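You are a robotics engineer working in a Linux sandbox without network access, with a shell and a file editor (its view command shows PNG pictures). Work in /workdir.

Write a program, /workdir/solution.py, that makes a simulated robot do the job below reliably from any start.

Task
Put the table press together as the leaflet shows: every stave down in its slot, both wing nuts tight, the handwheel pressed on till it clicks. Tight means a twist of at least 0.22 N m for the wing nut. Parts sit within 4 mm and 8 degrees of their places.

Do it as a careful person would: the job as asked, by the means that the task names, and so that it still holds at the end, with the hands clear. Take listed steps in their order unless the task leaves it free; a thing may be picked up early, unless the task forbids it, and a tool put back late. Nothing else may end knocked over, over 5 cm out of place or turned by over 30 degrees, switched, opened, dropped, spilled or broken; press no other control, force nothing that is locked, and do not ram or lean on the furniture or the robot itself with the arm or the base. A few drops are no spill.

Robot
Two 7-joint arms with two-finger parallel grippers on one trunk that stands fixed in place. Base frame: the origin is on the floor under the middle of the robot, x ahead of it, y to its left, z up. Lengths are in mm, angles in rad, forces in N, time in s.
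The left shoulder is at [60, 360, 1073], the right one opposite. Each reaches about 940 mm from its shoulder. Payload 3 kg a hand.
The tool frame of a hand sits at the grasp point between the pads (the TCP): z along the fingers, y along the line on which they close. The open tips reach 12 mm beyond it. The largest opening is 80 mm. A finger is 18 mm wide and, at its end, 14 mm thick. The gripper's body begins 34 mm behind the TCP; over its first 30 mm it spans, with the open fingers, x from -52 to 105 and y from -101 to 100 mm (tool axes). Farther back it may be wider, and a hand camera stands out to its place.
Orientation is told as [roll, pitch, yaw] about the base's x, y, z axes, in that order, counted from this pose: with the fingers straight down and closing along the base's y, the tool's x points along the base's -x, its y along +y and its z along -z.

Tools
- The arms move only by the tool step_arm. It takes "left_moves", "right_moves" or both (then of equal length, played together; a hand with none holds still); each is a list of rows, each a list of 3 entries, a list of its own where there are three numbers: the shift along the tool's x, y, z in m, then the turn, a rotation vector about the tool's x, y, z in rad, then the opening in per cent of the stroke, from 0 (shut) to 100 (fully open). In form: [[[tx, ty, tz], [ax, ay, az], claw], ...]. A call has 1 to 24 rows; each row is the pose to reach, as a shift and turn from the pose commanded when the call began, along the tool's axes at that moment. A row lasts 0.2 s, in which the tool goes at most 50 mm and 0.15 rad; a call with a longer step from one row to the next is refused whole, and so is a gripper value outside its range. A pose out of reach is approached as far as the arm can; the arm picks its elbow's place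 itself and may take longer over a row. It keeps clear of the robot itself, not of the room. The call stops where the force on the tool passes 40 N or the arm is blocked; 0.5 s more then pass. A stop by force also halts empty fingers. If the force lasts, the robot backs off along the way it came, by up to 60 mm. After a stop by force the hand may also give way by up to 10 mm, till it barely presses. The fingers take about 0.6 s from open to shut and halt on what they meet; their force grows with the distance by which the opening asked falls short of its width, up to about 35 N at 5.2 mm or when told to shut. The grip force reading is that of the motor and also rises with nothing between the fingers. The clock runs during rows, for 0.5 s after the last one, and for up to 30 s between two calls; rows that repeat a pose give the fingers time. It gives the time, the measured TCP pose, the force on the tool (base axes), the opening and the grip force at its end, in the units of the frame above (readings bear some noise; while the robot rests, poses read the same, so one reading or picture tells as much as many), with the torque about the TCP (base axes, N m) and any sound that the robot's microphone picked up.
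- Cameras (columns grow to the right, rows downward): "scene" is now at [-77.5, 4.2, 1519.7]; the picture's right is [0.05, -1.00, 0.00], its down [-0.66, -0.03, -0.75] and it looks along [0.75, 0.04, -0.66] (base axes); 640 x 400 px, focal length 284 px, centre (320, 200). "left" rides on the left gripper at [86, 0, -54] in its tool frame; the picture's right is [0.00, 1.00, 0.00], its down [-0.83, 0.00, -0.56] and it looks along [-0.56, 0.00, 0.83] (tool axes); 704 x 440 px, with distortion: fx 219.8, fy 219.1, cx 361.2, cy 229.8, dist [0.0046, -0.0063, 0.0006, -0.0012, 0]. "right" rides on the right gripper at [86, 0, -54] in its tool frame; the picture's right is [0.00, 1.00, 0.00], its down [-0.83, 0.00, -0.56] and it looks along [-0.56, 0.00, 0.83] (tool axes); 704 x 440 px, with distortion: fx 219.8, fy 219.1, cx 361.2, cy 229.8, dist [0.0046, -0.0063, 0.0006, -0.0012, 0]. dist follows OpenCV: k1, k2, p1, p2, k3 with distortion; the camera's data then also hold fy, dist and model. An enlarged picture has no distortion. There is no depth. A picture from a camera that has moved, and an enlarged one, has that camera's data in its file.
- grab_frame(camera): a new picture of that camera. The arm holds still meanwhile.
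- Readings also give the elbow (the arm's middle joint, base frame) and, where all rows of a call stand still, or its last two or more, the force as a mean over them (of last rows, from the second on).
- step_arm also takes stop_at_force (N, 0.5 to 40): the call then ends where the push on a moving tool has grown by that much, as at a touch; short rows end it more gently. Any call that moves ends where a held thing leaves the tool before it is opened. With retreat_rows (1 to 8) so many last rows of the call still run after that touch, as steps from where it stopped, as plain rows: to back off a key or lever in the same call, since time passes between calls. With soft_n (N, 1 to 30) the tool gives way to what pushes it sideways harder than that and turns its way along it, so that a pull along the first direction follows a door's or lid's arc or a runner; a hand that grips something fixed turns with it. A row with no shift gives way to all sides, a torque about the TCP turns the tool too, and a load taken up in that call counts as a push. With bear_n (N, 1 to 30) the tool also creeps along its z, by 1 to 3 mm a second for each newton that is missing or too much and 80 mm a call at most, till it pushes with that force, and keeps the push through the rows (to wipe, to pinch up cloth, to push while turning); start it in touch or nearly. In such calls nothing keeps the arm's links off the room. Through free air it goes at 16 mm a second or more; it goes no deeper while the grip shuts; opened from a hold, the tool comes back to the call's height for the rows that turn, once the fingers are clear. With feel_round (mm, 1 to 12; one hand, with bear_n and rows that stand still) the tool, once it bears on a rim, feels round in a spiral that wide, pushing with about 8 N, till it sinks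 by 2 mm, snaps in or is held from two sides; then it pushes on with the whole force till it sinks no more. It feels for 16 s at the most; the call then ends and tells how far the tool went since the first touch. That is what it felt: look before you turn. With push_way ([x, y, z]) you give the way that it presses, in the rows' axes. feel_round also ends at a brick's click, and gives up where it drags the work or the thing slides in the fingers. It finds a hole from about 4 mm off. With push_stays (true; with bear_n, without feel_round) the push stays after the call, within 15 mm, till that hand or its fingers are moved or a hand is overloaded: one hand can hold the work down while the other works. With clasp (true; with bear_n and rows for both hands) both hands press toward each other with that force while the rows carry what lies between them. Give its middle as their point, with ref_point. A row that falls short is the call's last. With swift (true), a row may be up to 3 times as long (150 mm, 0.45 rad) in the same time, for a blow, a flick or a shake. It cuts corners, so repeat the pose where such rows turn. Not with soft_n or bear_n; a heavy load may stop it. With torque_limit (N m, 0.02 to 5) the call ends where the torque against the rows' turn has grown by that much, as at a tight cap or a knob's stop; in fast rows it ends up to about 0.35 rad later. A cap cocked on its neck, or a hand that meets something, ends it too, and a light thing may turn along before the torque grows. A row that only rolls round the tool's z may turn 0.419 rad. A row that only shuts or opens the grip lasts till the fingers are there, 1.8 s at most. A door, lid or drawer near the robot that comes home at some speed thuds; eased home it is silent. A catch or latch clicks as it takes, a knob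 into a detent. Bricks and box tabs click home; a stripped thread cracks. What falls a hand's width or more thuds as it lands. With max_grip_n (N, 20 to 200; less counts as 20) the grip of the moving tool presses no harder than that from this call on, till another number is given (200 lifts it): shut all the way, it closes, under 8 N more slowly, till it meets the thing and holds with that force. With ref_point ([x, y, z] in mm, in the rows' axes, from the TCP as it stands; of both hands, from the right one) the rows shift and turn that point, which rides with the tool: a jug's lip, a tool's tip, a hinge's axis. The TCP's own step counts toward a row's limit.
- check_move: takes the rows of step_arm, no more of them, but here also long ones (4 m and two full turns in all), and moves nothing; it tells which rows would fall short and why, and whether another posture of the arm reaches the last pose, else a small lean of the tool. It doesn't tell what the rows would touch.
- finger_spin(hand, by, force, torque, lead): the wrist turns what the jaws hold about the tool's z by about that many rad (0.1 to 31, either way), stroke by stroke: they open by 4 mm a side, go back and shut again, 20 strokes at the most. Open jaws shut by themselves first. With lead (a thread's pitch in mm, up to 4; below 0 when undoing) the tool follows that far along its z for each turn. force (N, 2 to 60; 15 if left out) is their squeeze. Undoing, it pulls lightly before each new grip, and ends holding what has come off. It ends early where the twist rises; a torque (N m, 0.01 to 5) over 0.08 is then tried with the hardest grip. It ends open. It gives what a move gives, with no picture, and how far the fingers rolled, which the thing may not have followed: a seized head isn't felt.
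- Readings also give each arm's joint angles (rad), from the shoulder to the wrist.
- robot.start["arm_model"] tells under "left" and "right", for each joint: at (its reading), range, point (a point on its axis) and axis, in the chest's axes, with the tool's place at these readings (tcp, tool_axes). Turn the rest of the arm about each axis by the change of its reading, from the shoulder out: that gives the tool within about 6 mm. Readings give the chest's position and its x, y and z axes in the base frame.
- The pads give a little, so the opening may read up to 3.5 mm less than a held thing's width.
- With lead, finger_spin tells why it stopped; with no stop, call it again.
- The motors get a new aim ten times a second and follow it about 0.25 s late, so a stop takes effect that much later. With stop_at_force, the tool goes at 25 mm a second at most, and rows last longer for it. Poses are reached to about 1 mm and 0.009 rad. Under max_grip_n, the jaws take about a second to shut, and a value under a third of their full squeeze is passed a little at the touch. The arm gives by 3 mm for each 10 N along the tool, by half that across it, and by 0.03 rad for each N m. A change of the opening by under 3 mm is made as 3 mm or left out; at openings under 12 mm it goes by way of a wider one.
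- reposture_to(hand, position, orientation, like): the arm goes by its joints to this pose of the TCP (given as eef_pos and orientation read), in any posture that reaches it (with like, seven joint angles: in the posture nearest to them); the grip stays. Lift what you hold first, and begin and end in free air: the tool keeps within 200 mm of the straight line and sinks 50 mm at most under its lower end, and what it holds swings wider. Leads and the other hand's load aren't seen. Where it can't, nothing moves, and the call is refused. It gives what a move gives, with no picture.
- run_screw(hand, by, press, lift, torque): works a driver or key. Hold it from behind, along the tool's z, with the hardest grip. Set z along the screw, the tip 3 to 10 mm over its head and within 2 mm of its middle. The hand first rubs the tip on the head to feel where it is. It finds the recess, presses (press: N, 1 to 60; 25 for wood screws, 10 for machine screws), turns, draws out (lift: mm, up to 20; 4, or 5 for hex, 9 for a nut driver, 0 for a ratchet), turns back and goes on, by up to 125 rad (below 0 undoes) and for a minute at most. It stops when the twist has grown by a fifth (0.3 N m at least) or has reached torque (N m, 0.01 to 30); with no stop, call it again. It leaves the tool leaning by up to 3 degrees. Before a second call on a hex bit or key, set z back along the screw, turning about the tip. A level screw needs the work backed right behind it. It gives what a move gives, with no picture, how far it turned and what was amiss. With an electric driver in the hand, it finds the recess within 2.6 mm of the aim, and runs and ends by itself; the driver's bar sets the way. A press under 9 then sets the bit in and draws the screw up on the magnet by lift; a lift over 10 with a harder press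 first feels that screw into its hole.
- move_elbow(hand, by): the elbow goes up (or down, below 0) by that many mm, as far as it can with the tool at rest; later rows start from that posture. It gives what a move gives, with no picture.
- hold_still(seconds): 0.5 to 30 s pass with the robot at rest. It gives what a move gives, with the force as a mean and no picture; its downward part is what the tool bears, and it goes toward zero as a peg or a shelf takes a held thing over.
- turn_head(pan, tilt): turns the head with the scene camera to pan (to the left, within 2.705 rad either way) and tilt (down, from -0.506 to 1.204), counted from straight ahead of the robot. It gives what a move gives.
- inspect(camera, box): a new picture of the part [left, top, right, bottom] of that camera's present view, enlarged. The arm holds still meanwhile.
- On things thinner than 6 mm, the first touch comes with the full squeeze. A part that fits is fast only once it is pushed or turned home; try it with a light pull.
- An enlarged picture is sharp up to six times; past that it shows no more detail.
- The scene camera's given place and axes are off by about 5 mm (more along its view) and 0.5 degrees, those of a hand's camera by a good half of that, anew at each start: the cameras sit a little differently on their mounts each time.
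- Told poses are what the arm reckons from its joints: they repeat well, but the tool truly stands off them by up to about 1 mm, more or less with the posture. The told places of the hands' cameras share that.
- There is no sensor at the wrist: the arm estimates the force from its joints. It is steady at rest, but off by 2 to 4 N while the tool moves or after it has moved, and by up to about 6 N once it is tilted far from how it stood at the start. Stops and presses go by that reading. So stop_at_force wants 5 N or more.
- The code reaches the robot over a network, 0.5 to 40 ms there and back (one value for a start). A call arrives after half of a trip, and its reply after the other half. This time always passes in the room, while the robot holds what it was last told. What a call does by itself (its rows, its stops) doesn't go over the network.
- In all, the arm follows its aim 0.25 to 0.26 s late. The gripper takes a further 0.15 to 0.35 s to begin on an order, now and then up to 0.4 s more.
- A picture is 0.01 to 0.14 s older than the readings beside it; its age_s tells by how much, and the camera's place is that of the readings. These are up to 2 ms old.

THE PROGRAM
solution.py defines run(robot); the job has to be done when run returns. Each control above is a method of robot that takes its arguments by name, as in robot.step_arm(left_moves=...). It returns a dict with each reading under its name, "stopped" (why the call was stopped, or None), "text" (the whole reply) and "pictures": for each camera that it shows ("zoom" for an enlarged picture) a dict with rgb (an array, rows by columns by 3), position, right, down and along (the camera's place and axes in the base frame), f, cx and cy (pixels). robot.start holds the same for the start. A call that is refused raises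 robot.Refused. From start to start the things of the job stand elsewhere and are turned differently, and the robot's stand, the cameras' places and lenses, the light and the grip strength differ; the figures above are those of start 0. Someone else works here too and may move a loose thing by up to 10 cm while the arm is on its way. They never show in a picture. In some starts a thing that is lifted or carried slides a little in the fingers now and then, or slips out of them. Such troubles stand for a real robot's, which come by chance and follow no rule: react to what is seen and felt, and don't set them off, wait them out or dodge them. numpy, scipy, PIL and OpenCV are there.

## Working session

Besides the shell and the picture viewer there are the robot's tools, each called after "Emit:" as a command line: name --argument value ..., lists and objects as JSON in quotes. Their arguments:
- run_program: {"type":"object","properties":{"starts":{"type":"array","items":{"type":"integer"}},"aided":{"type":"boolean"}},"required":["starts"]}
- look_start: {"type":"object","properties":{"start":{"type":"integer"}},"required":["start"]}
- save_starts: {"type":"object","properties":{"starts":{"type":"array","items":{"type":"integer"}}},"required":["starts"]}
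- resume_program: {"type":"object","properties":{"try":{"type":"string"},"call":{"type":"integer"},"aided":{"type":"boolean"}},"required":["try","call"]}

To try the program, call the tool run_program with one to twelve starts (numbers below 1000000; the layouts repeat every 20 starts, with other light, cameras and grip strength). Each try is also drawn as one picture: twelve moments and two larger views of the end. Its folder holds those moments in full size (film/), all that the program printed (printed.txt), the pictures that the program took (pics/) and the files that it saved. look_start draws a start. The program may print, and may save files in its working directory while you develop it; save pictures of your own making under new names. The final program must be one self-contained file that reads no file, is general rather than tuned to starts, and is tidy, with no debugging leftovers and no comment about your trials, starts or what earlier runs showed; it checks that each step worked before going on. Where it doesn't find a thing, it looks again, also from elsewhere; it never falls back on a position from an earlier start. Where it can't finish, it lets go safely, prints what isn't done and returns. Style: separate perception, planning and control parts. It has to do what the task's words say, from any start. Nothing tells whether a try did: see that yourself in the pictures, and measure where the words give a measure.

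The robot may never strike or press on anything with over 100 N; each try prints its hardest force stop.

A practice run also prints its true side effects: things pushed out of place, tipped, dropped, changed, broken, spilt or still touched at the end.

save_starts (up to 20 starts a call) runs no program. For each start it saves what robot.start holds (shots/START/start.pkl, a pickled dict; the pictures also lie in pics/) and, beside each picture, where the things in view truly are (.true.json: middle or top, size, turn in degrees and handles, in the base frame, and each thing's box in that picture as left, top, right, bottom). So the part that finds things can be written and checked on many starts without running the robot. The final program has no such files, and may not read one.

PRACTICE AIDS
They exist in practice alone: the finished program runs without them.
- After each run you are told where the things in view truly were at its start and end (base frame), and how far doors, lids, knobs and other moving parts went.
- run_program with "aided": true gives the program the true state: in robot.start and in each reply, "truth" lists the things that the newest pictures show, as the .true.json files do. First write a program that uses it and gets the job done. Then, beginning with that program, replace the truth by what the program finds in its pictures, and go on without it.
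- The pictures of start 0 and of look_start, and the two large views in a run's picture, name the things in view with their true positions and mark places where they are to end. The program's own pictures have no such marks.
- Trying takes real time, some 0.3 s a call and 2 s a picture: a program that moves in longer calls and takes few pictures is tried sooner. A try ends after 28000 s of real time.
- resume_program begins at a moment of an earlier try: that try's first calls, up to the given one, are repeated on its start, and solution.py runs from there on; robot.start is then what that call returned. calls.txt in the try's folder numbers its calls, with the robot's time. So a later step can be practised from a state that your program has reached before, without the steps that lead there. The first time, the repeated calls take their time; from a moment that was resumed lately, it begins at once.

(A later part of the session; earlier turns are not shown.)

```bash
cd /workdir && sed -n 1,330p src/c_planning.py
```

```text
# =============================================================================
# Planning: what an arm can reach, and what it would hit
# =============================================================================

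SHOULDERS = {"left": np.array([60.0, 360.0, 1073.0]), "right": np.array([60.0, -360.0, 1073.0])}
ARM_LENGTH, HAND_LENGTH, WRIST_OFFSET = 719.3, 207.0, 88.0
ROLL_MIDDLE = {"left": -45 * DEG, "right": 45 * DEG}
ROLL_RANGE = 164 * DEG
TRAVEL_HEIGHT = TABLE + 125
EASY = 46.0
SMALL = (STAVE, WASHER, NUT)


def wrist_of(side, tool):
    """The middle of the wrist, and the direction from the hand's axis to it."""
    axis = tool[:3, 2]
    flange = tool[:3, 3] - HAND_LENGTH * axis
    home = (SHOULDERS[side] - flange) * (1, 1, 0)
    inward = unit(home - (home @ axis) * axis)
    return flange + WRIST_OFFSET * inward, inward


def roll_of(side, tool):
    """The angle of the arm's last joint, counted from the middle of its range."""
    inward = wrist_of(side, tool)[1]
    return wrap(math.atan2(inward @ tool[:3, 1], inward @ tool[:3, 0]) - ROLL_MIDDLE[side])


def reach_left(side, tool, nearest=300):
    """How many mm the arm could still stretch at this pose; below 0 if it can't take the pose."""
    stretch = np.linalg.norm(wrist_of(side, tool)[0] - SHOULDERS[side])
    return min(ARM_LENGTH - stretch, stretch - nearest, (ROLL_RANGE - abs(roll_of(side, tool))) / DEG - 8)


def between(side, start, end, shares):
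    """Poses on the way between two, turning the way round that the last joint allows."""
    def parts(tool):
        swing = Rotation.align_vectors([tool[:3, 2]], [-UP])[0]
        yaw = yaw_of(swing.inv().as_matrix() @ tool[:3, :3] @ FINGERS_DOWN)
        out = tool[:3, 3] - HAND_LENGTH * tool[:3, 2] - SHOULDERS[side]
        likely = math.atan2(out[1], out[0]) + ROLL_MIDDLE[side] + roll_of(side, tool)
        return np.r_[tool[:3, 3], swing.as_rotvec(), likely + wrap(yaw - likely)]

    first, last = parts(start), parts(end)
    mixed = first + np.outer(shares, last - first)
    turns = Rotation.from_rotvec(mixed[:, 3:6]) * Rotation.from_rotvec(np.outer(mixed[:, 6], UP))
    return [pose(p, r @ FINGERS_DOWN) for p, r in zip(mixed[:, :3], turns.as_matrix())]


def sampled(side, corners, shift, angle):
    """Poses along a way through these corners, at most a shift and an angle apart."""
    poses = []
    for start, end in zip(corners, corners[1:]):
        probe = between(side, start, end, np.linspace(0, 1, 5))
        turned = 4 * max(angle_between(a, b) for a, b in zip(probe, probe[1:]))
        count = math.ceil(max(gap_between(start, end) / shift, turned / angle, 1e-6))
        poses += between(side, start, end, np.arange(1, count + 1) / count)
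    return poses


@dataclass
class Load:
    """A part in a hand: its pose in the tool's frame, the fingers' width on it, and the opening that frees it."""
    thing: Thing
    grip: np.ndarray
    width: float
    opening: float


def lowest_point(tool, opening, load):
    bodies = [(tool, hand_shape(round(opening)))] + ([(tool @ load.grip, load.thing.shape)] if load else [])
    return min(carry(at, shape.balls[:, :3])[:, 2].min() for at, shape in bodies)


class Room:
    """The things that a hand has to keep clear of."""

    def __init__(self, things):
        self.balls = np.vstack([thing.balls() for thing in things])
        self.front = things[0].place[0] + TABLE_FRONT

    def gap_to(self, shape, at):
        """The least distance from a part at this pose to a thing (40 at most)."""
        local = carry(inverse(at), self.balls[:, :3])
        near = np.linalg.norm(local, axis=1) < 170
        return min(40.0, (shape.distance(local[near]) - self.balls[near, 3]).min()) if near.any() else 40.0

    def lets_rise(self, shape, at):
        """Whether a part can be lifted straight up from this pose."""
        least = min(1.5, self.gap_to(shape, at) - 2)
        return all(self.gap_to(shape, raised(at, height)) > least for height in (12, 24, 36, 48))

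    def clearance(self, side, tool, opening, load=None):
        """The least distance from the hand, its wrist and its load to a thing or the table (40 at most)."""
        points, radii = self.balls[:, :3], self.balls[:, 3]
        local = carry(inverse(tool), points)
        near = (np.abs(local - (25, 0, -120)) < (125, 150, 175)).all(1)
        gaps = [40.0, lowest_point(tool, opening, load) - TABLE + 3]
        if near.any():
            gaps.append((hand_shape(round(opening)).distance(local[near]) - radii[near]).min())
        wrist, inward = wrist_of(side, tool)
        high = points[:, 2] > wrist[2] - 130
        if high.any():
            across = 70 * np.cross(tool[:3, 2], inward)
            home = unit(SHOULDERS[side] - wrist)
            centres = wrist + np.array([-across, 0 * across, across, 70 * home, 140 * home])
            gaps.append((cdist(centres, points[high]) - radii[high]).min() - 54)
        if load:
            gaps.append(self.gap_to(load.thing.shape, tool @ load.grip))
        return min(gaps)

    def routes(self, side, start, end, opening, load=None):
        """Free ways from one pose to another, as lists of corners; the short ones come first."""
        wanted = [min(22.0, self.clearance(side, p, opening, load) - 1.5) for p in (start, end)]
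        least_reach = min(4.0, reach_left(side, start) - 1, reach_left(side, end) - 1)

        def free(corners):
            poses = sampled(side, [start, *corners], 18, 0.1)
            if any(reach_left(side, p, 240) < least_reach for p in poses):
                return False
            for p in poses[len(poses) // 2:] + poses[:len(poses) // 2]:
                away = [max(gap_between(p, q) + 100 * angle_between(p, q) - 50, 0) for q in (start, end)]
                if self.clearance(side, p, opening, load) < min(22.0, *(w + 0.1 * a for w, a in zip(wanted, away))):
                    return False
            return True

        def homeward(tool, by):
            return shifted(tool, by * unit((SHOULDERS[side] - tool[:3, 3]) * (1, 0.5, 0)))

        def overhangs(corners):
            return bool(load) and min(p[0, 3] for p in corners) < min(self.front + 40, start[0, 3], end[0, 3]) - 1

        lacks = [max(TRAVEL_HEIGHT - lowest_point(p, opening, load), 0) for p in (start, end)]
        if (max(lacks) < 5 or np.linalg.norm((end - start)[:2, 3]) < 70) and free([end]):
            yield [end]
        top, ways = max(start[2, 3] + lacks[0], end[2, 3] + lacks[1]), []
        for rise, back in sorted(product((0, 40, 85, 140), (0, 50, 120, 200)), key=sum):
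            first, last = (raised(p, top + rise - p[2, 3]) for p in (start, end))
            ways.append([first, homeward(between(side, first, last, [0.5])[0], back), last, end])
            if back:
                ways += [[homeward(first, back), homeward(last, back), end],
                         [first, homeward(first, back), homeward(last, back), last, end],
                         [first, shifted(first, (-back, 0, 0)), shifted(last, (-back, 0, 0)), last, end]]
        yield from filter(free, sorted(ways, key=overhangs))

    def cost(self, side, poses, opening, care=1):
        """The cost of passing through these poses: it grows as reach or clearance get scarce."""
        reach = min(reach_left(side, p) for p in poses)
        if reach < 1 + 5 * care:
            return math.inf
        gap = 40.0
        for p in poses:
            gap = min(gap, self.clearance(side, p, opening))
            if gap < 2 * care:
                return math.inf
        return 30 / max(gap - 1, 0.5) + 40 / reach


def column(tool, height):
    return [raised(tool, h) for h in (0, height, 12, *np.arange(30, height - 10, 25))]


def spun(at, count):
    """The poses in which a part with this many like sides looks the same."""
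    return [at @ upright(yaw=k * 2 * math.pi / count) for k in range(count)]


def look_pose(target, distance, yaw, elevation):
    """The tool's pose in which its camera looks at the target, downward by the elevation."""
    tool = tool_pose((0, 0, 0), yaw, math.asin(CAMERA_IN_TOOL[2, 2]) - elevation)
    camera = tool @ CAMERA_IN_TOOL
    return shifted(tool, target - distance * camera[:3, 2] - camera[:3, 3])


def vantage(room, side, target, distance, yaw, elevation):
    """The pose nearest to such a look that the arm reaches with room to spare, if there is one."""
    for lower, back in sorted(product(range(7), range(5)), key=sum):
        tool = look_pose(target, distance, yaw * (1 - back / 5), elevation - lower * 5 * DEG)
        if reach_left(side, tool) > 12 and room.clearance(side, tool, 80) > 25:
            return tool
    return None


def backed_off(room, side, tool, opening):
    """A pose a little behind this one, from which the hand's camera sees what lies below it."""
    least = min(room.clearance(side, tool, opening) - 1, 15)
    for back in (65, 45, 25):
        poses = [tool @ upright(z=-back * share) for share in (1, 0.66, 0.33)]
        if all(room.clearance(side, p, opening) >= least and reach_left(side, p) > 5 for p in poses):
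            return poses[0]
    return tool


@dataclass
class Grip:
    """A way to hold a part: the tool's pose in the part's frame, and the opening to approach with."""
    tool: np.ndarray
    opening: float
    width: float
    cost: float = 0.0


def tilts(most, step=5):
    return np.arange(-most, most + 1, step) * DEG


def over_tip(tip_height, tilt):
    """The TCP's height at which the lowest corner of the fingertips has this height."""
    return tip_height + 12 * math.cos(tilt) + 9 * abs(math.sin(tilt))


def axial_grips(tip_height, sink, most, opening, width):
    """Grips across a round part; when tilted, the fingertips' lower corner sinks by up to so much."""
    return [Grip(tool_pose((-back * math.sin(t), 0, over_tip(tip_height - sink * abs(math.sin(t)), t)), 0, t),
                 opening, width, abs(t) / DEG / 5 + back / 2)
            for t in tilts(most) for back in (0, 7) if abs(t) > 32 * DEG or not back]


GRIPS = {
    STAVE: [Grip(tool_pose((-back * math.sin(t), 0, height), 0, t), 19, 9, abs(t) / DEG / 8 + back / 8 + cost)
            for t in tilts(60) for back in (0, 4) if abs(t) > 30 * DEG or not back
            for height, cost in ((77, 0), (85, 1.5), (94, 6))],
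    PLATE: axial_grips(12.5, 0, 55, 32, 18),
    HOOP: [Grip(tool_pose((0, 72.5, over_tip(19.5, t)), flip, t), 17, 6.5, abs(t) / DEG / 3)
           for t in tilts(35) for flip in (0, math.pi)],
    HEAD: [Grip(tool_pose((0, 0, 88), yaw * DEG, t), 34, 14, abs(t) / DEG / 6 + 4 * math.sin(yaw * DEG) ** 2)
           for t in tilts(50) for yaw in range(0, 180, 15)],
    WASHER: axial_grips(-3, 5, 40, 38, 26) + [replace(g, cost=2 * g.cost + 8) for g in axial_grips(0.4, 0, 35, 38, 26)],
    NUT: axial_grips(2.5, 4, 35, 30, 18),
    WHEEL: axial_grips(13, 0, 45, 38, 26),
}
DRAGGING_GRIPS = {
    HEAD: [Grip(pose((0, y, 34), turn("y", roll * DEG)) @ tool_pose((0, 0, 0), 90 * DEG, t) @ upright(z=-back),
                46, 32 if roll else 28, abs(t) / DEG / 6 + abs(roll) / 10)
           for y in (-110, -80, 80, 110) for t in tilts(50, 10)
           for roll, back in ((0, 2), (30, 6), (-30, 6), (36, 6), (-36, 6))],
}
# Where a toppled part can be pinched: a frame whose y is the line of closing, the width there, and a cost.
PINCHES = {
    STAVE: [(upright(z=z, yaw=yaw * DEG), width, (88 - z) / 8) for z in (88, 70, 50) for yaw, width in ((0, 9), (90, 25))],
    PLATE: [(upright(z=20), 18, 0)],
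    HOOP: [(upright(0, 72.5, 27, yaw * DEG), 6.5, 0) for yaw in (0, 180)],
    HEAD: [(upright(z=88, yaw=yaw * DEG), 14, 0) for yaw in (0, 90)],
    WASHER: [(upright(z=2), 26, 0)],
    NUT: [(upright(z=8), 18, 0), (upright(z=15, yaw=90 * DEG), 46, 2)],
    WHEEL: [(upright(z=21), 26, 0)],
}


@dataclass
class Goal:
    """The pose in which a part is let go, and the one in which it then comes to rest.

    It comes straight down from the height drop, may meet an edge from the height entry on,
    and is in once it is no higher than slack.  A leaning stave has a slot's mouth.
    """
    at: np.ndarray
    rest: np.ndarray
    drop: float = 40.0
    entry: float = 0.0
    slack: float = 3.0
    cost: float = 0.0
    mouth: np.ndarray = None
    lean: float = 0.0

    def moved(self, change):
        return replace(self, at=change @ self.at, mouth=change @ self.mouth if self.lean else None)


def stave_goals(seat, depth):
    """Upright and home; or, for more reach, leaning with only its foot in the slot."""
    mouth = raised(seat, depth)
    goals = [Goal(at, seat, 120, depth, 4) for at in spun(seat, 2)]
    for lean in np.outer((-1, 1), np.arange(9, 28, 3) * DEG).ravel():
        leaning = mouth @ pose((0, 0, -3), turn("x", -lean))
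        goals += [Goal(at, seat, 100, 5, 2.3, 4 + abs(lean) / DEG / 3, mouth, lean) for at in spun(leaning, 2)]
    return goals


def goals_for(shape, seat):
    """The ways to put a part into its seat in the press."""
    if shape is STAVE:
        return stave_goals(seat, RING_TOP - SLOT_FLOOR)
    above, drop, entry, slack = {
        PLATE: (0, 60, RING_TOP - PLATE_FLOOR, 3.5), HOOP: (0, 60, HOOP_LEDGE, 3.5),
        HEAD: (0, 60, STUD_TOP - POST_SHOULDER, 3), WASHER: (5, 40, 10, 5),
        NUT: (THREAD_LENGTH, 30, 6, 4.2), WHEEL: (0, 45, WHEEL_SOCKET, WHEEL_SOCKET - 4)}[shape]
    return [Goal(raised(at, above), at, drop, entry, slack) for at in spun(seat, 2 if shape is HEAD else ROUND)]


def nudge_pose(room, side, tool, goal, care=1):
    """The pose and opening in which loosened fingers have stood a leaning stave upright in its slot."""
    local = inverse(goal.mouth) @ tool
    way, best = math.copysign(1, goal.lean), (None, 0, math.inf)
    for more in np.arange(0, 31, 3) * DEG:
        slant = abs(goal.lean) + more
        opening = 9 * math.cos(slant) + 24 * math.sin(slant) + 4.5
        rotation = turn("x", -way * more) @ local[:3, :3]
        tips = np.array([[x, math.copysign(opening / 2, way * rotation[1, 1]), 12] for x in (-9, 9)]) @ rotation.T
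        tip = tips[tips[:, 2].argmin()]
        result = goal.mouth @ pose((local[0, 3], way * 4.5 - tip[1], 71 - tip[2]), rotation)
        cost = room.cost(side, column(result, 40) + between(side, tool, result, [0.5]), opening, care)
        if cost + more / DEG / 4 < best[2]:
            best = result, opening, cost + more / DEG / 4
        if best[2] < 6 + more / DEG / 4:
            break
    return best


def cheapest(options, cost_of, floor_of, ceiling=math.inf):
    """The option of least cost, and that cost; floor_of gives a quick lower bound."""
    best = None, math.inf
    for option in sorted(options, key=floor_of):
        if floor_of(option) >= min(best[1], ceiling):
            break
        cost = cost_of(option)
        if cost < best[1]:
            best = option, cost
    return best


def best_goal(room, side, grip, goals, ceiling=math.inf):
    """The goal that an arm reaches best with a part in this grip, and its cost."""
    def cost_of(goal):
        tool = goal.at @ grip.tool
        if tool[2, 2] > -0.4 or goal.lean and (abs(grip.tool[1, 1]) < 0.9 or grip.tool[2, 3] < 75):
            return math.inf
        cost = goal.cost + room.cost(side, column(tool, goal.drop), grip.opening)
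```

```bash
cd /workdir && sed -n 331,600p src/c_planning.py
```

```text
        return cost + nudge_pose(room, side, tool, goal)[2] if goal.lean and cost < math.inf else cost

    return cheapest(goals, cost_of, lambda goal: goal.cost + 1.5, ceiling)


@dataclass
class Transfer:
    """How one arm takes a part, from one of its like poses, to a goal: through the air or along the table."""
    side: str
    thing: Thing
    start: np.ndarray
    grip: Grip
    goal: Goal
    goals: list
    cost: float
    dragged: bool = False


def others(things, *these):
    return [thing for thing in things if thing not in these]


def lift_of(thing):
    return 115.0 if thing.shape is STAVE else 45.0


def like_poses(thing, at):
    return spun(at, ROUND if thing.shape is WHEEL else thing.shape.symmetry)


def plan_transfer(things, sources, goals, ceiling=math.inf):
    """The best part, arm and grip for one of the goals; sources are like parts with their poses, by preference."""
    rooms = {thing: Room(others(things, thing)) for thing, _ in sources}
    starts = [(thing, start, 3.0 * rank) for rank, (thing, at) in enumerate(sources) for start in like_poses(thing, at)
              if thing.holder or rooms[thing].lets_rise(thing.shape, at)]
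    part, best = sources[0][0], None
    room = rooms[part] if len(sources) == 1 else Room(things)
    for grip, side in product(sorted(GRIPS[part.shape], key=lambda g: g.cost), SHOULDERS):
        if grip.cost + 2 >= ceiling:
            break
        reached = [start for start in starts if reach_left(side, start[1] @ grip.tool) >= 6]
        goal, placing = best_goal(room, side, grip, goals if reached else [], ceiling - grip.cost)
        if grip.cost + placing >= ceiling:
            continue

        def cost_of(start):
            tool = start[1] @ grip.tool
            rolling = abs(roll_of(side, tool) - roll_of(side, goal.at @ grip.tool))
            return start[2] + rolling / 2 + rooms[start[0]].cost(side, column(tool, lift_of(part)), grip.opening)

        start, taking = cheapest(reached, cost_of, lambda start: start[2] + 1.5, ceiling - grip.cost - placing)
        if grip.cost + placing + taking < ceiling:
            ceiling = grip.cost + placing + taking
            best = Transfer(side, *start[:2], grip, goal, goals, ceiling - start[2])
    return best


def empty_slots(things):
    rack = next(other for other in things if other.shape is RACK)
    seats = [rack.at @ place for place in RACK_PLACES]
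    return [seat for seat in seats if all(gap_between(seat, other.at) > 20 for other in things if other.shape is STAVE)]


def free_spots(things, thing):
    """Places on the table where a part may stay for a while, the handiest first."""
    base, room = things[0], Room(others(things, thing))
    probe = max(thing.shape, PLATE, key=lambda shape: shape.radius)
    spots = [level(base.at @ upright(x, y)) for x in np.arange(TABLE_FRONT + probe.radius + 12, 40, 20)
             for y in np.arange(-TABLE_SIDE / 2, TABLE_SIDE / 2, 20)]
    spots = [at for at in spots if min(room.gap_to(probe, raised(at, h)) for h in (0, 25)) > 18]
    spots.sort(key=lambda at: np.linalg.norm(at[:2, 3] - base.place[:2] + (170, 0)) - 4 * room.gap_to(probe, at))
    chosen = []
    for at in spots:
        if all(gap_between(at, other) > 60 for other in chosen):
            chosen.append(at)
    return chosen[:10]


def standing_places(things, thing):
    """Places where a part may stand for a while, each as a list of goals."""
    if thing.shape is STAVE:
        return [stave_goals(seat, RACK_TOP - RACK_FLOOR) for seat in empty_slots(things)]
    return [[Goal(at, at) for at in like_poses(thing, spot @ upright(yaw=yaw))] for spot in free_spots(things, thing)
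            for yaw in ((0, 0.6, -0.6, math.pi / 2) if thing.shape.symmetry == 2 else (0,))]


def righting_goals(things, thing):
    """Goals that leave a part upright; on the table, it may be let go aslant and drop onto its foot."""
    if thing.shape is STAVE:
        return sum(standing_places(things, thing), [])
    goals = []
    for (rank, spot), axis, slant in product(enumerate(free_spots(things, thing)[:5]),
                                             "xy" if thing.shape.symmetry == 2 else "y", tilts(36, 12)):
        aslant = thing.shape.lying(turn(axis, slant))
        goals += [Goal(at @ aslant, at, cost=2 * rank + abs(slant) / DEG / 3) for at in spun(spot, 12)]
    return goals


def plan_relay(things, thing, goals, ceiling):
    """The first of two transfers that bring a part to a goal by way of a free place."""
    for place in standing_places(things, thing):
        first = plan_transfer(things, [(thing, thing.at)], place, EASY)
        if first and plan_transfer(things, [(thing, place[0].at)], goals, ceiling):
            return first
    return None


def pinch_holds(room, thing, at):
    """The arms, grips and like poses by which a part can be pinched from above, however it lies.

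    The costs bear a little chance, so that a second attempt isn't the same as the first.
    """
    alone, starts, holds = Room([Thing(thing.shape, at)]), like_poses(thing, at), []
    if thing.shape is STAVE:
        starts += like_poses(thing, at @ pose(2 * STAVE.centre, turn("x", math.pi)))
    for start, (pinch, width, cost) in product(starts, PINCHES[thing.shape]):
        across = start[:3, :3] @ pinch[:3, 1]
        along = unit(np.cross(across, UP))
        frame = pose((start @ pinch)[:3, 3], np.c_[along, across, np.cross(along, across)])
        for side, tilt in product(SHOULDERS, tilts(45) if abs(across[2]) < 0.55 else ()):
            for depth, margin in product((8, 4, 2), (14, 7)):
                tool = frame @ tool_pose((0, 0, over_tip(-depth, tilt)), 0, tilt)
                taking = room.cost(side, column(tool, 45), width + margin)
                if taking < math.inf and min(alone.gap_to(hand_shape(round(width + margin)), p)
                                             for p in column(tool, 45)) > 1:
                    taking += cost + abs(tilt) / DEG / 8 + 12 * abs(across[2]) - depth / 2 + 4 * np.random.random()
                    holds.append((side, Grip(inverse(start) @ tool, width + margin, width, taking + 4), start))
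                    break
    return holds


def press_holds(room, thing):
    """The arms and poses, as grips of no width, in which shut fingertips can press on a small part from above."""
    balls, holds = thing.balls(), []
    for along in (0, -35, 35) if thing.shape is STAVE else (0,):
        spot = carry(thing.at, thing.shape.centre + along * UP)
        spot[2] = balls[np.linalg.norm(balls[:, :2] - spot[:2], axis=1) < 16, 2].max(initial=spot[2])
        for side, yaw, tilt in product(SHOULDERS, np.arange(0, 360, 15) * DEG, tilts(40, 10)):
            tool = shifted(tool_pose(over_tip(0, tilt) * UP, yaw, tilt), spot)
            tool = shifted(tool, (spot - carry(tool, np.array([9 * np.sign(tilt), 0, 12]))) * (1, 1, 0))
            if room.cost(side, column(tool, 45), 0) < math.inf:
                cost = 20 + abs(along) / 8 + abs(tilt) / DEG / 4 + 4 * np.random.random()
                holds.append((side, Grip(inverse(thing.at) @ tool, 0, 0, cost), thing.at))
    return holds


def plan_pinch(things, thing, at, choices):
    """The best transfer of a toppled part from this pose, to the first of these lists of goals that allows one."""
    room = Room(others(things, thing))
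    holds = pinch_holds(room, thing, at) if room.lets_rise(thing.shape, at) else []
    for goals in choices if holds else ():
        best, ceiling = None, math.inf
        for side, grip, start in sorted(holds, key=lambda hold: hold[1].cost):
            goal, cost = best_goal(room, side, grip, goals, ceiling - grip.cost)
            if grip.cost + cost < ceiling:
                ceiling = grip.cost + cost
                best = Transfer(side, thing, start, grip, goal, goals, ceiling)
        if best:
            return best
    return None


def plan_rescue(things, thing, goals):
    """The next transfer for a toppled part: to its goal, onto its foot, or to where it lies more handily."""
    righting = righting_goals(things, thing)
    best = plan_pinch(things, thing, thing.at, [goals, righting] if thing.shape.symmetry == ROUND else [righting])
    if best or thing.shape not in (STAVE, NUT):
        return best
    flat = [spot @ upright(yaw=yaw * DEG) @ thing.shape.lying(turn("x", 90 * DEG))
            for spot in free_spots(things, thing)[:5] for yaw in range(0, 360, 45)]
    handy = ([Goal(like, like) for like in like_poses(thing, at)]
             for at in flat if plan_pinch(things, thing, at, [righting]))
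    return plan_pinch(things, thing, thing.at, handy)


def plan_drag(things, thing, goals):
    """A straight pull along the table to where a part can be picked up."""
    def of_use(at):
        if thing.toppled:
            return room.lets_rise(thing.shape, at) and room.gap_to(thing.shape, at) > 12 and pinch_holds(room, thing, at)
        return plan_transfer(things, [(thing, at)], goals, EASY)

    room = Room(others(things, thing))
    least = min(4.0, room.gap_to(thing.shape, thing.at) - 1)
    grips = GRIPS[thing.shape] + DRAGGING_GRIPS.get(thing.shape, [])
    holds = pinch_holds(room, thing, thing.at) if thing.toppled else [
        (side, grip, start) for side, grip, start in product(SHOULDERS, grips, like_poses(thing, thing.at))
        if room.cost(side, column(start @ grip.tool, 45), grip.opening) < math.inf]
    holds += press_holds(room, thing) if thing.shape in SMALL else []
    for length, heading in product((40, 80, 120, 160) if holds else (), (180, 210, 150, 240, 120, 270, 90, 280, 80)):
        shifts = np.outer(np.linspace(0, length, length // 20 + 1), turn("z", heading * DEG)[:, 0])
        end = shifted(thing.at, shifts[-1])
        if (Thing(thing.shape, end).balls()[:, 0].min() < room.front + 15
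                or min(room.gap_to(thing.shape, shifted(thing.at, s)) for s in shifts) < least or not of_use(end)):
            continue

        def cost_of(hold):
            side, grip, start = hold
            poses = [shifted(start @ grip.tool, s) for s in shifts]
            return grip.cost + room.cost(side, poses + column(poses[-1], 45), grip.opening)

        hold, cost = cheapest(holds, cost_of, lambda hold: hold[1].cost + 1.5)
        if hold:
            side, grip, start = hold
            return Transfer(side, thing, start, grip, Goal(shifted(start, shifts[-1]), end), [], cost, dragged=True)
    return None


def plan_clearing(things, thing, goals):
    """A transfer that takes away a loose neighbour which keeps a part from being dragged out."""
    loose = [other for other in others(things, thing) if other.shape in GRIPS and not other.holder]
    for other in sorted(loose, key=lambda other: gap_between(other.at, thing.at))[:2]:
        drag = plan_drag(others(things, other), thing, goals)
        if drag:
            for place in standing_places(things + [Thing(thing.shape, drag.goal.rest)], other):
                first = plan_transfer(things, [(other, other.at)], place)
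                if first:
                    return first
    return None


def plan_next(things, parts, goals):
    """The next transfer on the way to bringing one of these like parts to one of the goals."""
    if parts[0].toppled:
        best = plan_rescue(things, parts[0], goals)
    else:
        best = plan_transfer(things, [(part, part.at) for part in parts], goals)
        for part in parts[:2] if not best or best.cost >= EASY else ():
            first = plan_relay(things, part, goals, min(EASY, best.cost - 8) if best else math.inf)
            if first:
                return first
    if best or parts[0].holder:
        return best
    return (plan_drag(things, parts[0], goals) or plan_clearing(things, parts[0], goals)
            or plan_pinch(things, parts[0], parts[0].at, [righting_goals(things, parts[0])]))


LEANS = [np.zeros(3)] + [angle * DEG * turn("z", heading * DEG)[:, 0]
                         for angle in range(5, 26, 5) for heading in range(0, 360, 30)]


def leaning(tip, lean, yaw):
    """The tool's pose with the middle between its fingertips at this point."""
    return pose(tip, Rotation.from_rotvec(lean).as_matrix() @ turn("z", yaw) @ FINGERS_DOWN) @ upright(z=-12)


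def beside_hub(centre, lean, yaw, bearing):
    """Shut fingers that stand next to a wing nut's hub, at this bearing from it."""
    along, across = abs(math.cos(bearing - yaw)), abs(math.sin(bearing - yaw))
    radii = np.linspace(10, 40, 151)
    gaps = np.hypot(np.maximum(radii * along - 9, 0), np.maximum(radii * across - 14, 0))
    return leaning(centre + radii[np.argmax(gaps >= 14)] * turn("z", bearing)[:, 0], lean, yaw)


def plan_posture(room, yaws, poses_of, opening):
    """The arm, lean and yaw in which the poses for them are the freest, with a way in from above."""
    def floor_of(option):
        return np.linalg.norm(option[1]) / DEG / 3 + 1

    def cost_of(option):
        poses = poses_of(*option[1:])
        return floor_of(option) - 1 + room.cost(option[0], poses + [raised(poses[0], 45)], opening)

    return cheapest(list(product(SHOULDERS, LEANS, yaws)), cost_of, floor_of)[0]
```

```bash
cd /workdir && cat src/d_control.py
```

```text
# =============================================================================
# Control: the arms, the grippers and the cameras
# =============================================================================

class Setback(Exception):
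    """A step didn't go as planned."""


PARKS = {"left": tool_pose((420, 470, 1120), 0), "right": tool_pose((420, -470, 1120), 0)}
READY = {"left": tool_pose((620, 430, 1100), 0), "right": tool_pose((620, -430, 1100), 0)}
USUAL_JOINTS = [0.0, 0.1, 0.0, 1.7, 0.0, 1.4, 0.0]
PECKS = 1.1 * np.array([
    [(0, 0), (1, 0), (-1, 0), (0, 1), (0, -1)],
    [(0, 0), (2, 0.7), (-2, -0.7), (2, -0.7), (-2, 0.7)],
    [(0, 2), (0, -2), (3.5, 0), (-3.5, 0), (0, 0)]])
CREEP, SLOW = 0.035, 0.1
FORK_OPENING, TWIST_WANTED = 23.0, 0.5


class Arm:
    """One arm with its gripper and its camera."""

    def __init__(self, body, side):
        self.body, self.side = body, side
        self.opening = 80.0
        self.mount = np.eye(4)
        self.load = None
        self.aim = self.tool

    def reading(self, name):
        return np.array(self.body.reply[f"{self.side}_{name}"])

    @property
    def tool(self):
        rotation = Rotation.from_euler("xyz", self.reading("orientation")).as_matrix() @ FINGERS_DOWN
        return pose(self.reading("eef_pos"), rotation)

    @property
    def width(self):
        return float(self.reading("gripper_width"))

    @property
    def downward(self):
        return (-UP @ self.aim[:3, :3]).tolist()

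    @property
    def holding(self):
        return bool(self.load) and abs(self.width - self.load.width) < 3

    @property
    def parked(self):
        return gap_between(self.aim, PARKS[self.side]) < 20

    @property
    def contorted(self):
        joints = self.reading("joint angles")
        return abs(joints[0]) > 1.5 or abs(joints[2]) > 1.7

    def twist_about(self, point):
        """The torque on the tool about the upright line through this point, in N m."""
        lever = (self.tool[:3, 3] - point) / 1000
        return float((self.reading("torque") + np.cross(lever, self.reading("wrist_force")))[2])

    def look(self, points, things):
        if self.load:
            self.load.thing.at = self.tool @ self.load.grip
        picture = self.body.zoom(self.side, self.tool @ CAMERA_IN_TOOL, points)
        return View(picture, self.mount, things + [Thing(fingers_shape(round(self.width)), self.tool)])

    def rows(self, poses):
        rows, turned = [], np.zeros(3)
        for step in inverse(self.aim) @ np.array(poses):
            short = Rotation.from_matrix(step[:3, :3]).as_rotvec()
            turned = min((short, short - 2 * math.pi * unit(short)), key=lambda way: np.linalg.norm(way - turned))
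            rows.append([(step[:3, 3] / 1000).tolist(), turned.tolist(), self.opening / 0.8])
        return {f"{self.side}_moves": rows}

    def play(self, poses, **options):
        """Runs through the poses, a row each; gives the reason if it was stopped."""
        while poses:
            count = next((k for k, p in enumerate(poses[:24]) if k and angle_between(self.aim, p) > 2.6), 24)
            rows, poses = poses[:count], poses[count:]
            reply = self.body.call("step_arm", **self.rows(rows), **options)
            self.aim = self.tool if reply["stopped"] else rows[-1]
            if self.load and not self.holding:
                raise Setback(f"the {self.load.thing.shape.name} slipped out of the fingers")
            if reply["stopped"]:
                return reply["stopped"]
        return None

    def reaches(self, poses):
        poses = poses[::-math.ceil(len(poses) / 24)][::-1]
        return f"{self.side} hand would fall short" not in self.body.ask("check_move", **self.rows(poses))

    def glide(self, *corners, pace=1.0, **options):
        return self.play(sampled(self.side, [self.aim, *corners], 48 * pace, 0.14 * pace), **options)

    def move(self, *corners, pace=1.0, **options):
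        """A glide that is to meet nothing; the reckoned aim is then drawn toward where the tool is read to be."""
        if self.glide(*corners, pace=pace, **options):
            raise Setback(f"the {self.side} hand met something on its way")
        tool = self.tool
        far = gap_between(tool, self.aim) > 1.6 or angle_between(tool, self.aim) > 0.013
        self.aim = between(self.side, self.aim, tool, [1.0 if far else 0.2])[0]

    def follow_route(self, things, end):
        """Goes to a pose by a way that is free of the things; tells whether there was one."""
        room = Room(others(things, self.load.thing) if self.load else things)
        for corners in room.routes(self.side, self.aim, end, max(self.opening, self.width), self.load):
            if self.reaches(sampled(self.side, [self.aim, *corners], 48, 0.14)):
                self.move(*corners)
                return True
        return False

    def get_ready(self, things):
        """Takes the arm's usual posture, high over its own side of the table."""
        if self.parked or self.follow_route(things, READY[self.side]):
            self.body.call("reposture_to", hand=self.side, position=READY[self.side][:3, 3].tolist(),
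                           orientation=[0, 0, 0], like=USUAL_JOINTS)
            self.aim = self.tool

    def travel(self, things, end):
        if self.parked:
            self.get_ready(things)
        if not self.follow_route(things, end):
            self.get_ready(things)
            if not self.follow_route(things, end):
                raise Setback(f"the {self.side} hand finds no free way")

    def bring(self, point, target):
        """Shifts the tool so that a point of its frame comes as near to the target as the motors allow."""
        self.play([shifted(self.tool, target - carry(self.tool, point))] * 2)

    def set_opening(self, opening, **options):
        self.opening = float(np.clip(opening, 0, 80))
        self.play([self.aim], **options)

    def grasp(self, thing, tool, grip):
        """Comes down around a part and shuts the fingers on it."""
        if self.glide(tool, pace=SLOW, stop_at_force=12) and gap_between(self.tool, tool) > 3.5:
            raise Setback(f"the fingers met something beside the {thing.shape.name}")
        self.set_opening(0)
        if abs(self.width - grip.width + 0.6) > 2.5:
            self.set_opening(grip.opening)
            raise Setback(f"the fingers missed the {thing.shape.name}")
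        self.load = Load(thing, inverse(grip.tool), self.width, grip.opening)

    def release(self, opening=None):
        load, self.load = self.load, None
        load.thing.at = self.tool @ load.grip
        self.set_opening(opening or load.opening)

    def rise(self, height):
        """Goes straight up, as far as the arm can, gently at first."""
        self.glide(raised(self.aim, min(height, 15)), pace=0.2)
        self.glide(raised(self.aim, max(height - 15, 0)), pace=0.5)

    def sink(self, depth, force=8):
        """Creeps straight down until something pushes back; tells whether it did."""
        return bool(self.glide(raised(self.tool, -depth), pace=CREEP, stop_at_force=force))

    def wiggle(self, width):
        """Rocks the tool to and fro in all directions while it presses down lightly."""
        top = self.tool
        self.play([pose(top[:3, 3] + width * math.sin(k * math.pi / 4) * turn("z", k * math.pi / 12)[:, 0] - 2 * UP,
                        turn("z", 0.01 * width * math.sin(1.1 * k)) @ top[:3, :3]) for k in range(24)])

    def height_over(self, goal):
        return (self.tool @ self.load.grip - goal.at)[2, 3]

    def insert(self, goal, pecks):
        """Lowers the load into its goal; where it meets an edge, it tries again a little to the side."""
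        home = goal.at @ inverse(self.load.grip)
        across = unit(home[:3, 1] * (1, 1, 0))
        for peck in pecks:
            aside = peck @ (np.cross(across, UP), across) + (goal.entry + 3) * UP
            self.play([shifted(home, aside)] * 2)
            self.bring(self.load.grip[:3, 3], goal.at[:3, 3] + aside)
            self.sink(self.height_over(goal) + 7)
            if self.load.thing.shape is NUT and self.height_over(goal) > goal.slack / 2:
                self.play([self.aim] * 2, bear_n=8, feel_round=4, push_way=self.downward)
                self.aim = self.tool
            for width in (1.0, 1.6, 2.2):
                if goal.slack < self.height_over(goal) < goal.entry - 4:
                    self.wiggle(width)
                    self.sink(self.height_over(goal) + 7)
            if self.height_over(goal) <= max(goal.slack, goal.entry / 2):
                return True
            self.glide(raised(self.aim, max(goal.entry - self.height_over(goal), 0) + 3), pace=SLOW)
        return False

    def wipe(self, tool, shift):
        """Shut fingertips come down on a part and draw it along."""
        self.move(raised(tool, 12), pace=SLOW, stop_at_force=12)
        if self.sink(20, 6):
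            self.glide(shifted(self.aim, shift), pace=SLOW, bear_n=8, push_way=self.downward)
            self.aim = self.tool
        self.rise(45)

    def press_till_click(self):
        clicks = self.body.clicks
        for force in (20, 28, 36):
            self.sink(30, force)
            if self.body.clicks > clicks:
                return True
        return False

    def crank(self, poses):
        """Shut fingers go round a wing nut and push it along, till it stops them twice at the same place."""
        self.move(poses[0], pace=SLOW, stop_at_force=10)
        done, stops = 0, [-math.inf]
        while done < len(poses) and (len(stops) < 2 or stops[-1] - stops[-2] > 2):
            rows = poses[done:done + 20]
            if self.play(rows, stop_at_force=11):
                stops.append(done + int(np.argmin([gap_between(self.tool, row) for row in rows])))
                done = max(stops[-1] - 3, 0)
                self.play(poses[done:stops[-1] + 1][::-1])
            else:
                done += len(rows)
        self.move(raised(self.aim, 30), pace=0.3)

    def twist(self, poses, centre):
        """Open fingers turn both wings of a nut, step by step; tells whether the twist got high enough."""
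        self.move(poses[0], pace=SLOW, stop_at_force=10)
        twists = [self.twist_about(centre)]
        for k in range(1, len(poses)):
            self.play([poses[k]] * 2)
            twists.append(self.twist_about(centre))
            spread = self.width - FORK_OPENING
            tight = spread > 4.2 or k > 5 and np.mean(twists[-2:]) - np.mean(twists[:4]) >= TWIST_WANTED
            if tight:
                break
        self.play(poses[max(k - 5, 0):k][::-1])
        self.move(raised(self.aim, 35), pace=0.3)
        return tight


class Body:
    """The robot, with its latest readings."""

    def __init__(self, robot):
        self.robot = robot
        self.reply = dict(robot.start)
        self.arms = {side: Arm(self, side) for side in SHOULDERS}
        self.lenses = dict(robot.start["pictures"])
        self.scene_mount = np.eye(4)
        self.clicks = 0

    def ask(self, name, **arguments):
        try:
            return getattr(self.robot, name)(**arguments)
        except self.robot.Refused as refusal:
            raise Setback(f"{name} was refused ({refusal})") from refusal

    def call(self, name, **arguments):
        reply = self.ask(name, **arguments)
        self.reply.update(reply)
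        self.clicks += bool(re.search("snap|click", str(reply.get("heard"))))
        return reply

    def use(self, side, things):
        """Gives that arm in a good posture, with the other one out of the way."""
        for arm in self.arms.values():
            if arm.side != side and not arm.parked:
                arm.travel(things, PARKS[arm.side])
        if side and self.arms[side].contorted:
            self.arms[side].get_ready(things)
        return self.arms.get(side)

    def look(self, points, things):
        picture = self.zoom("scene", camera_pose(self.lenses["scene"]), points)
        return View(picture, self.scene_mount, things)

    def zoom(self, camera, at, points):
        """An enlarged picture that shows these points, from a camera that stands at this pose."""
        lens = self.lenses[camera]
        size = np.array(lens["rgb"].shape[1::-1], float)
        seen = carry(inverse(at), points)
        pixels = seen[:, :2] / np.maximum(seen[:, 2:], 20) * lens["f"] + (lens["cx"], lens["cy"])
        low, high = np.clip(pixels.min(0), 0, size), np.clip(pixels.max(0), 0, size)
        half = size / 2 * np.clip(((high - low) / size).max(), 1 / 6, 0.9)
        middle = np.clip((low + high) / 2, half, size - half)
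        box = np.round(np.r_[middle - half, middle + half]).astype(int).tolist()
        return self.call("inspect", camera=camera, box=box)["pictures"]["zoom"]
```

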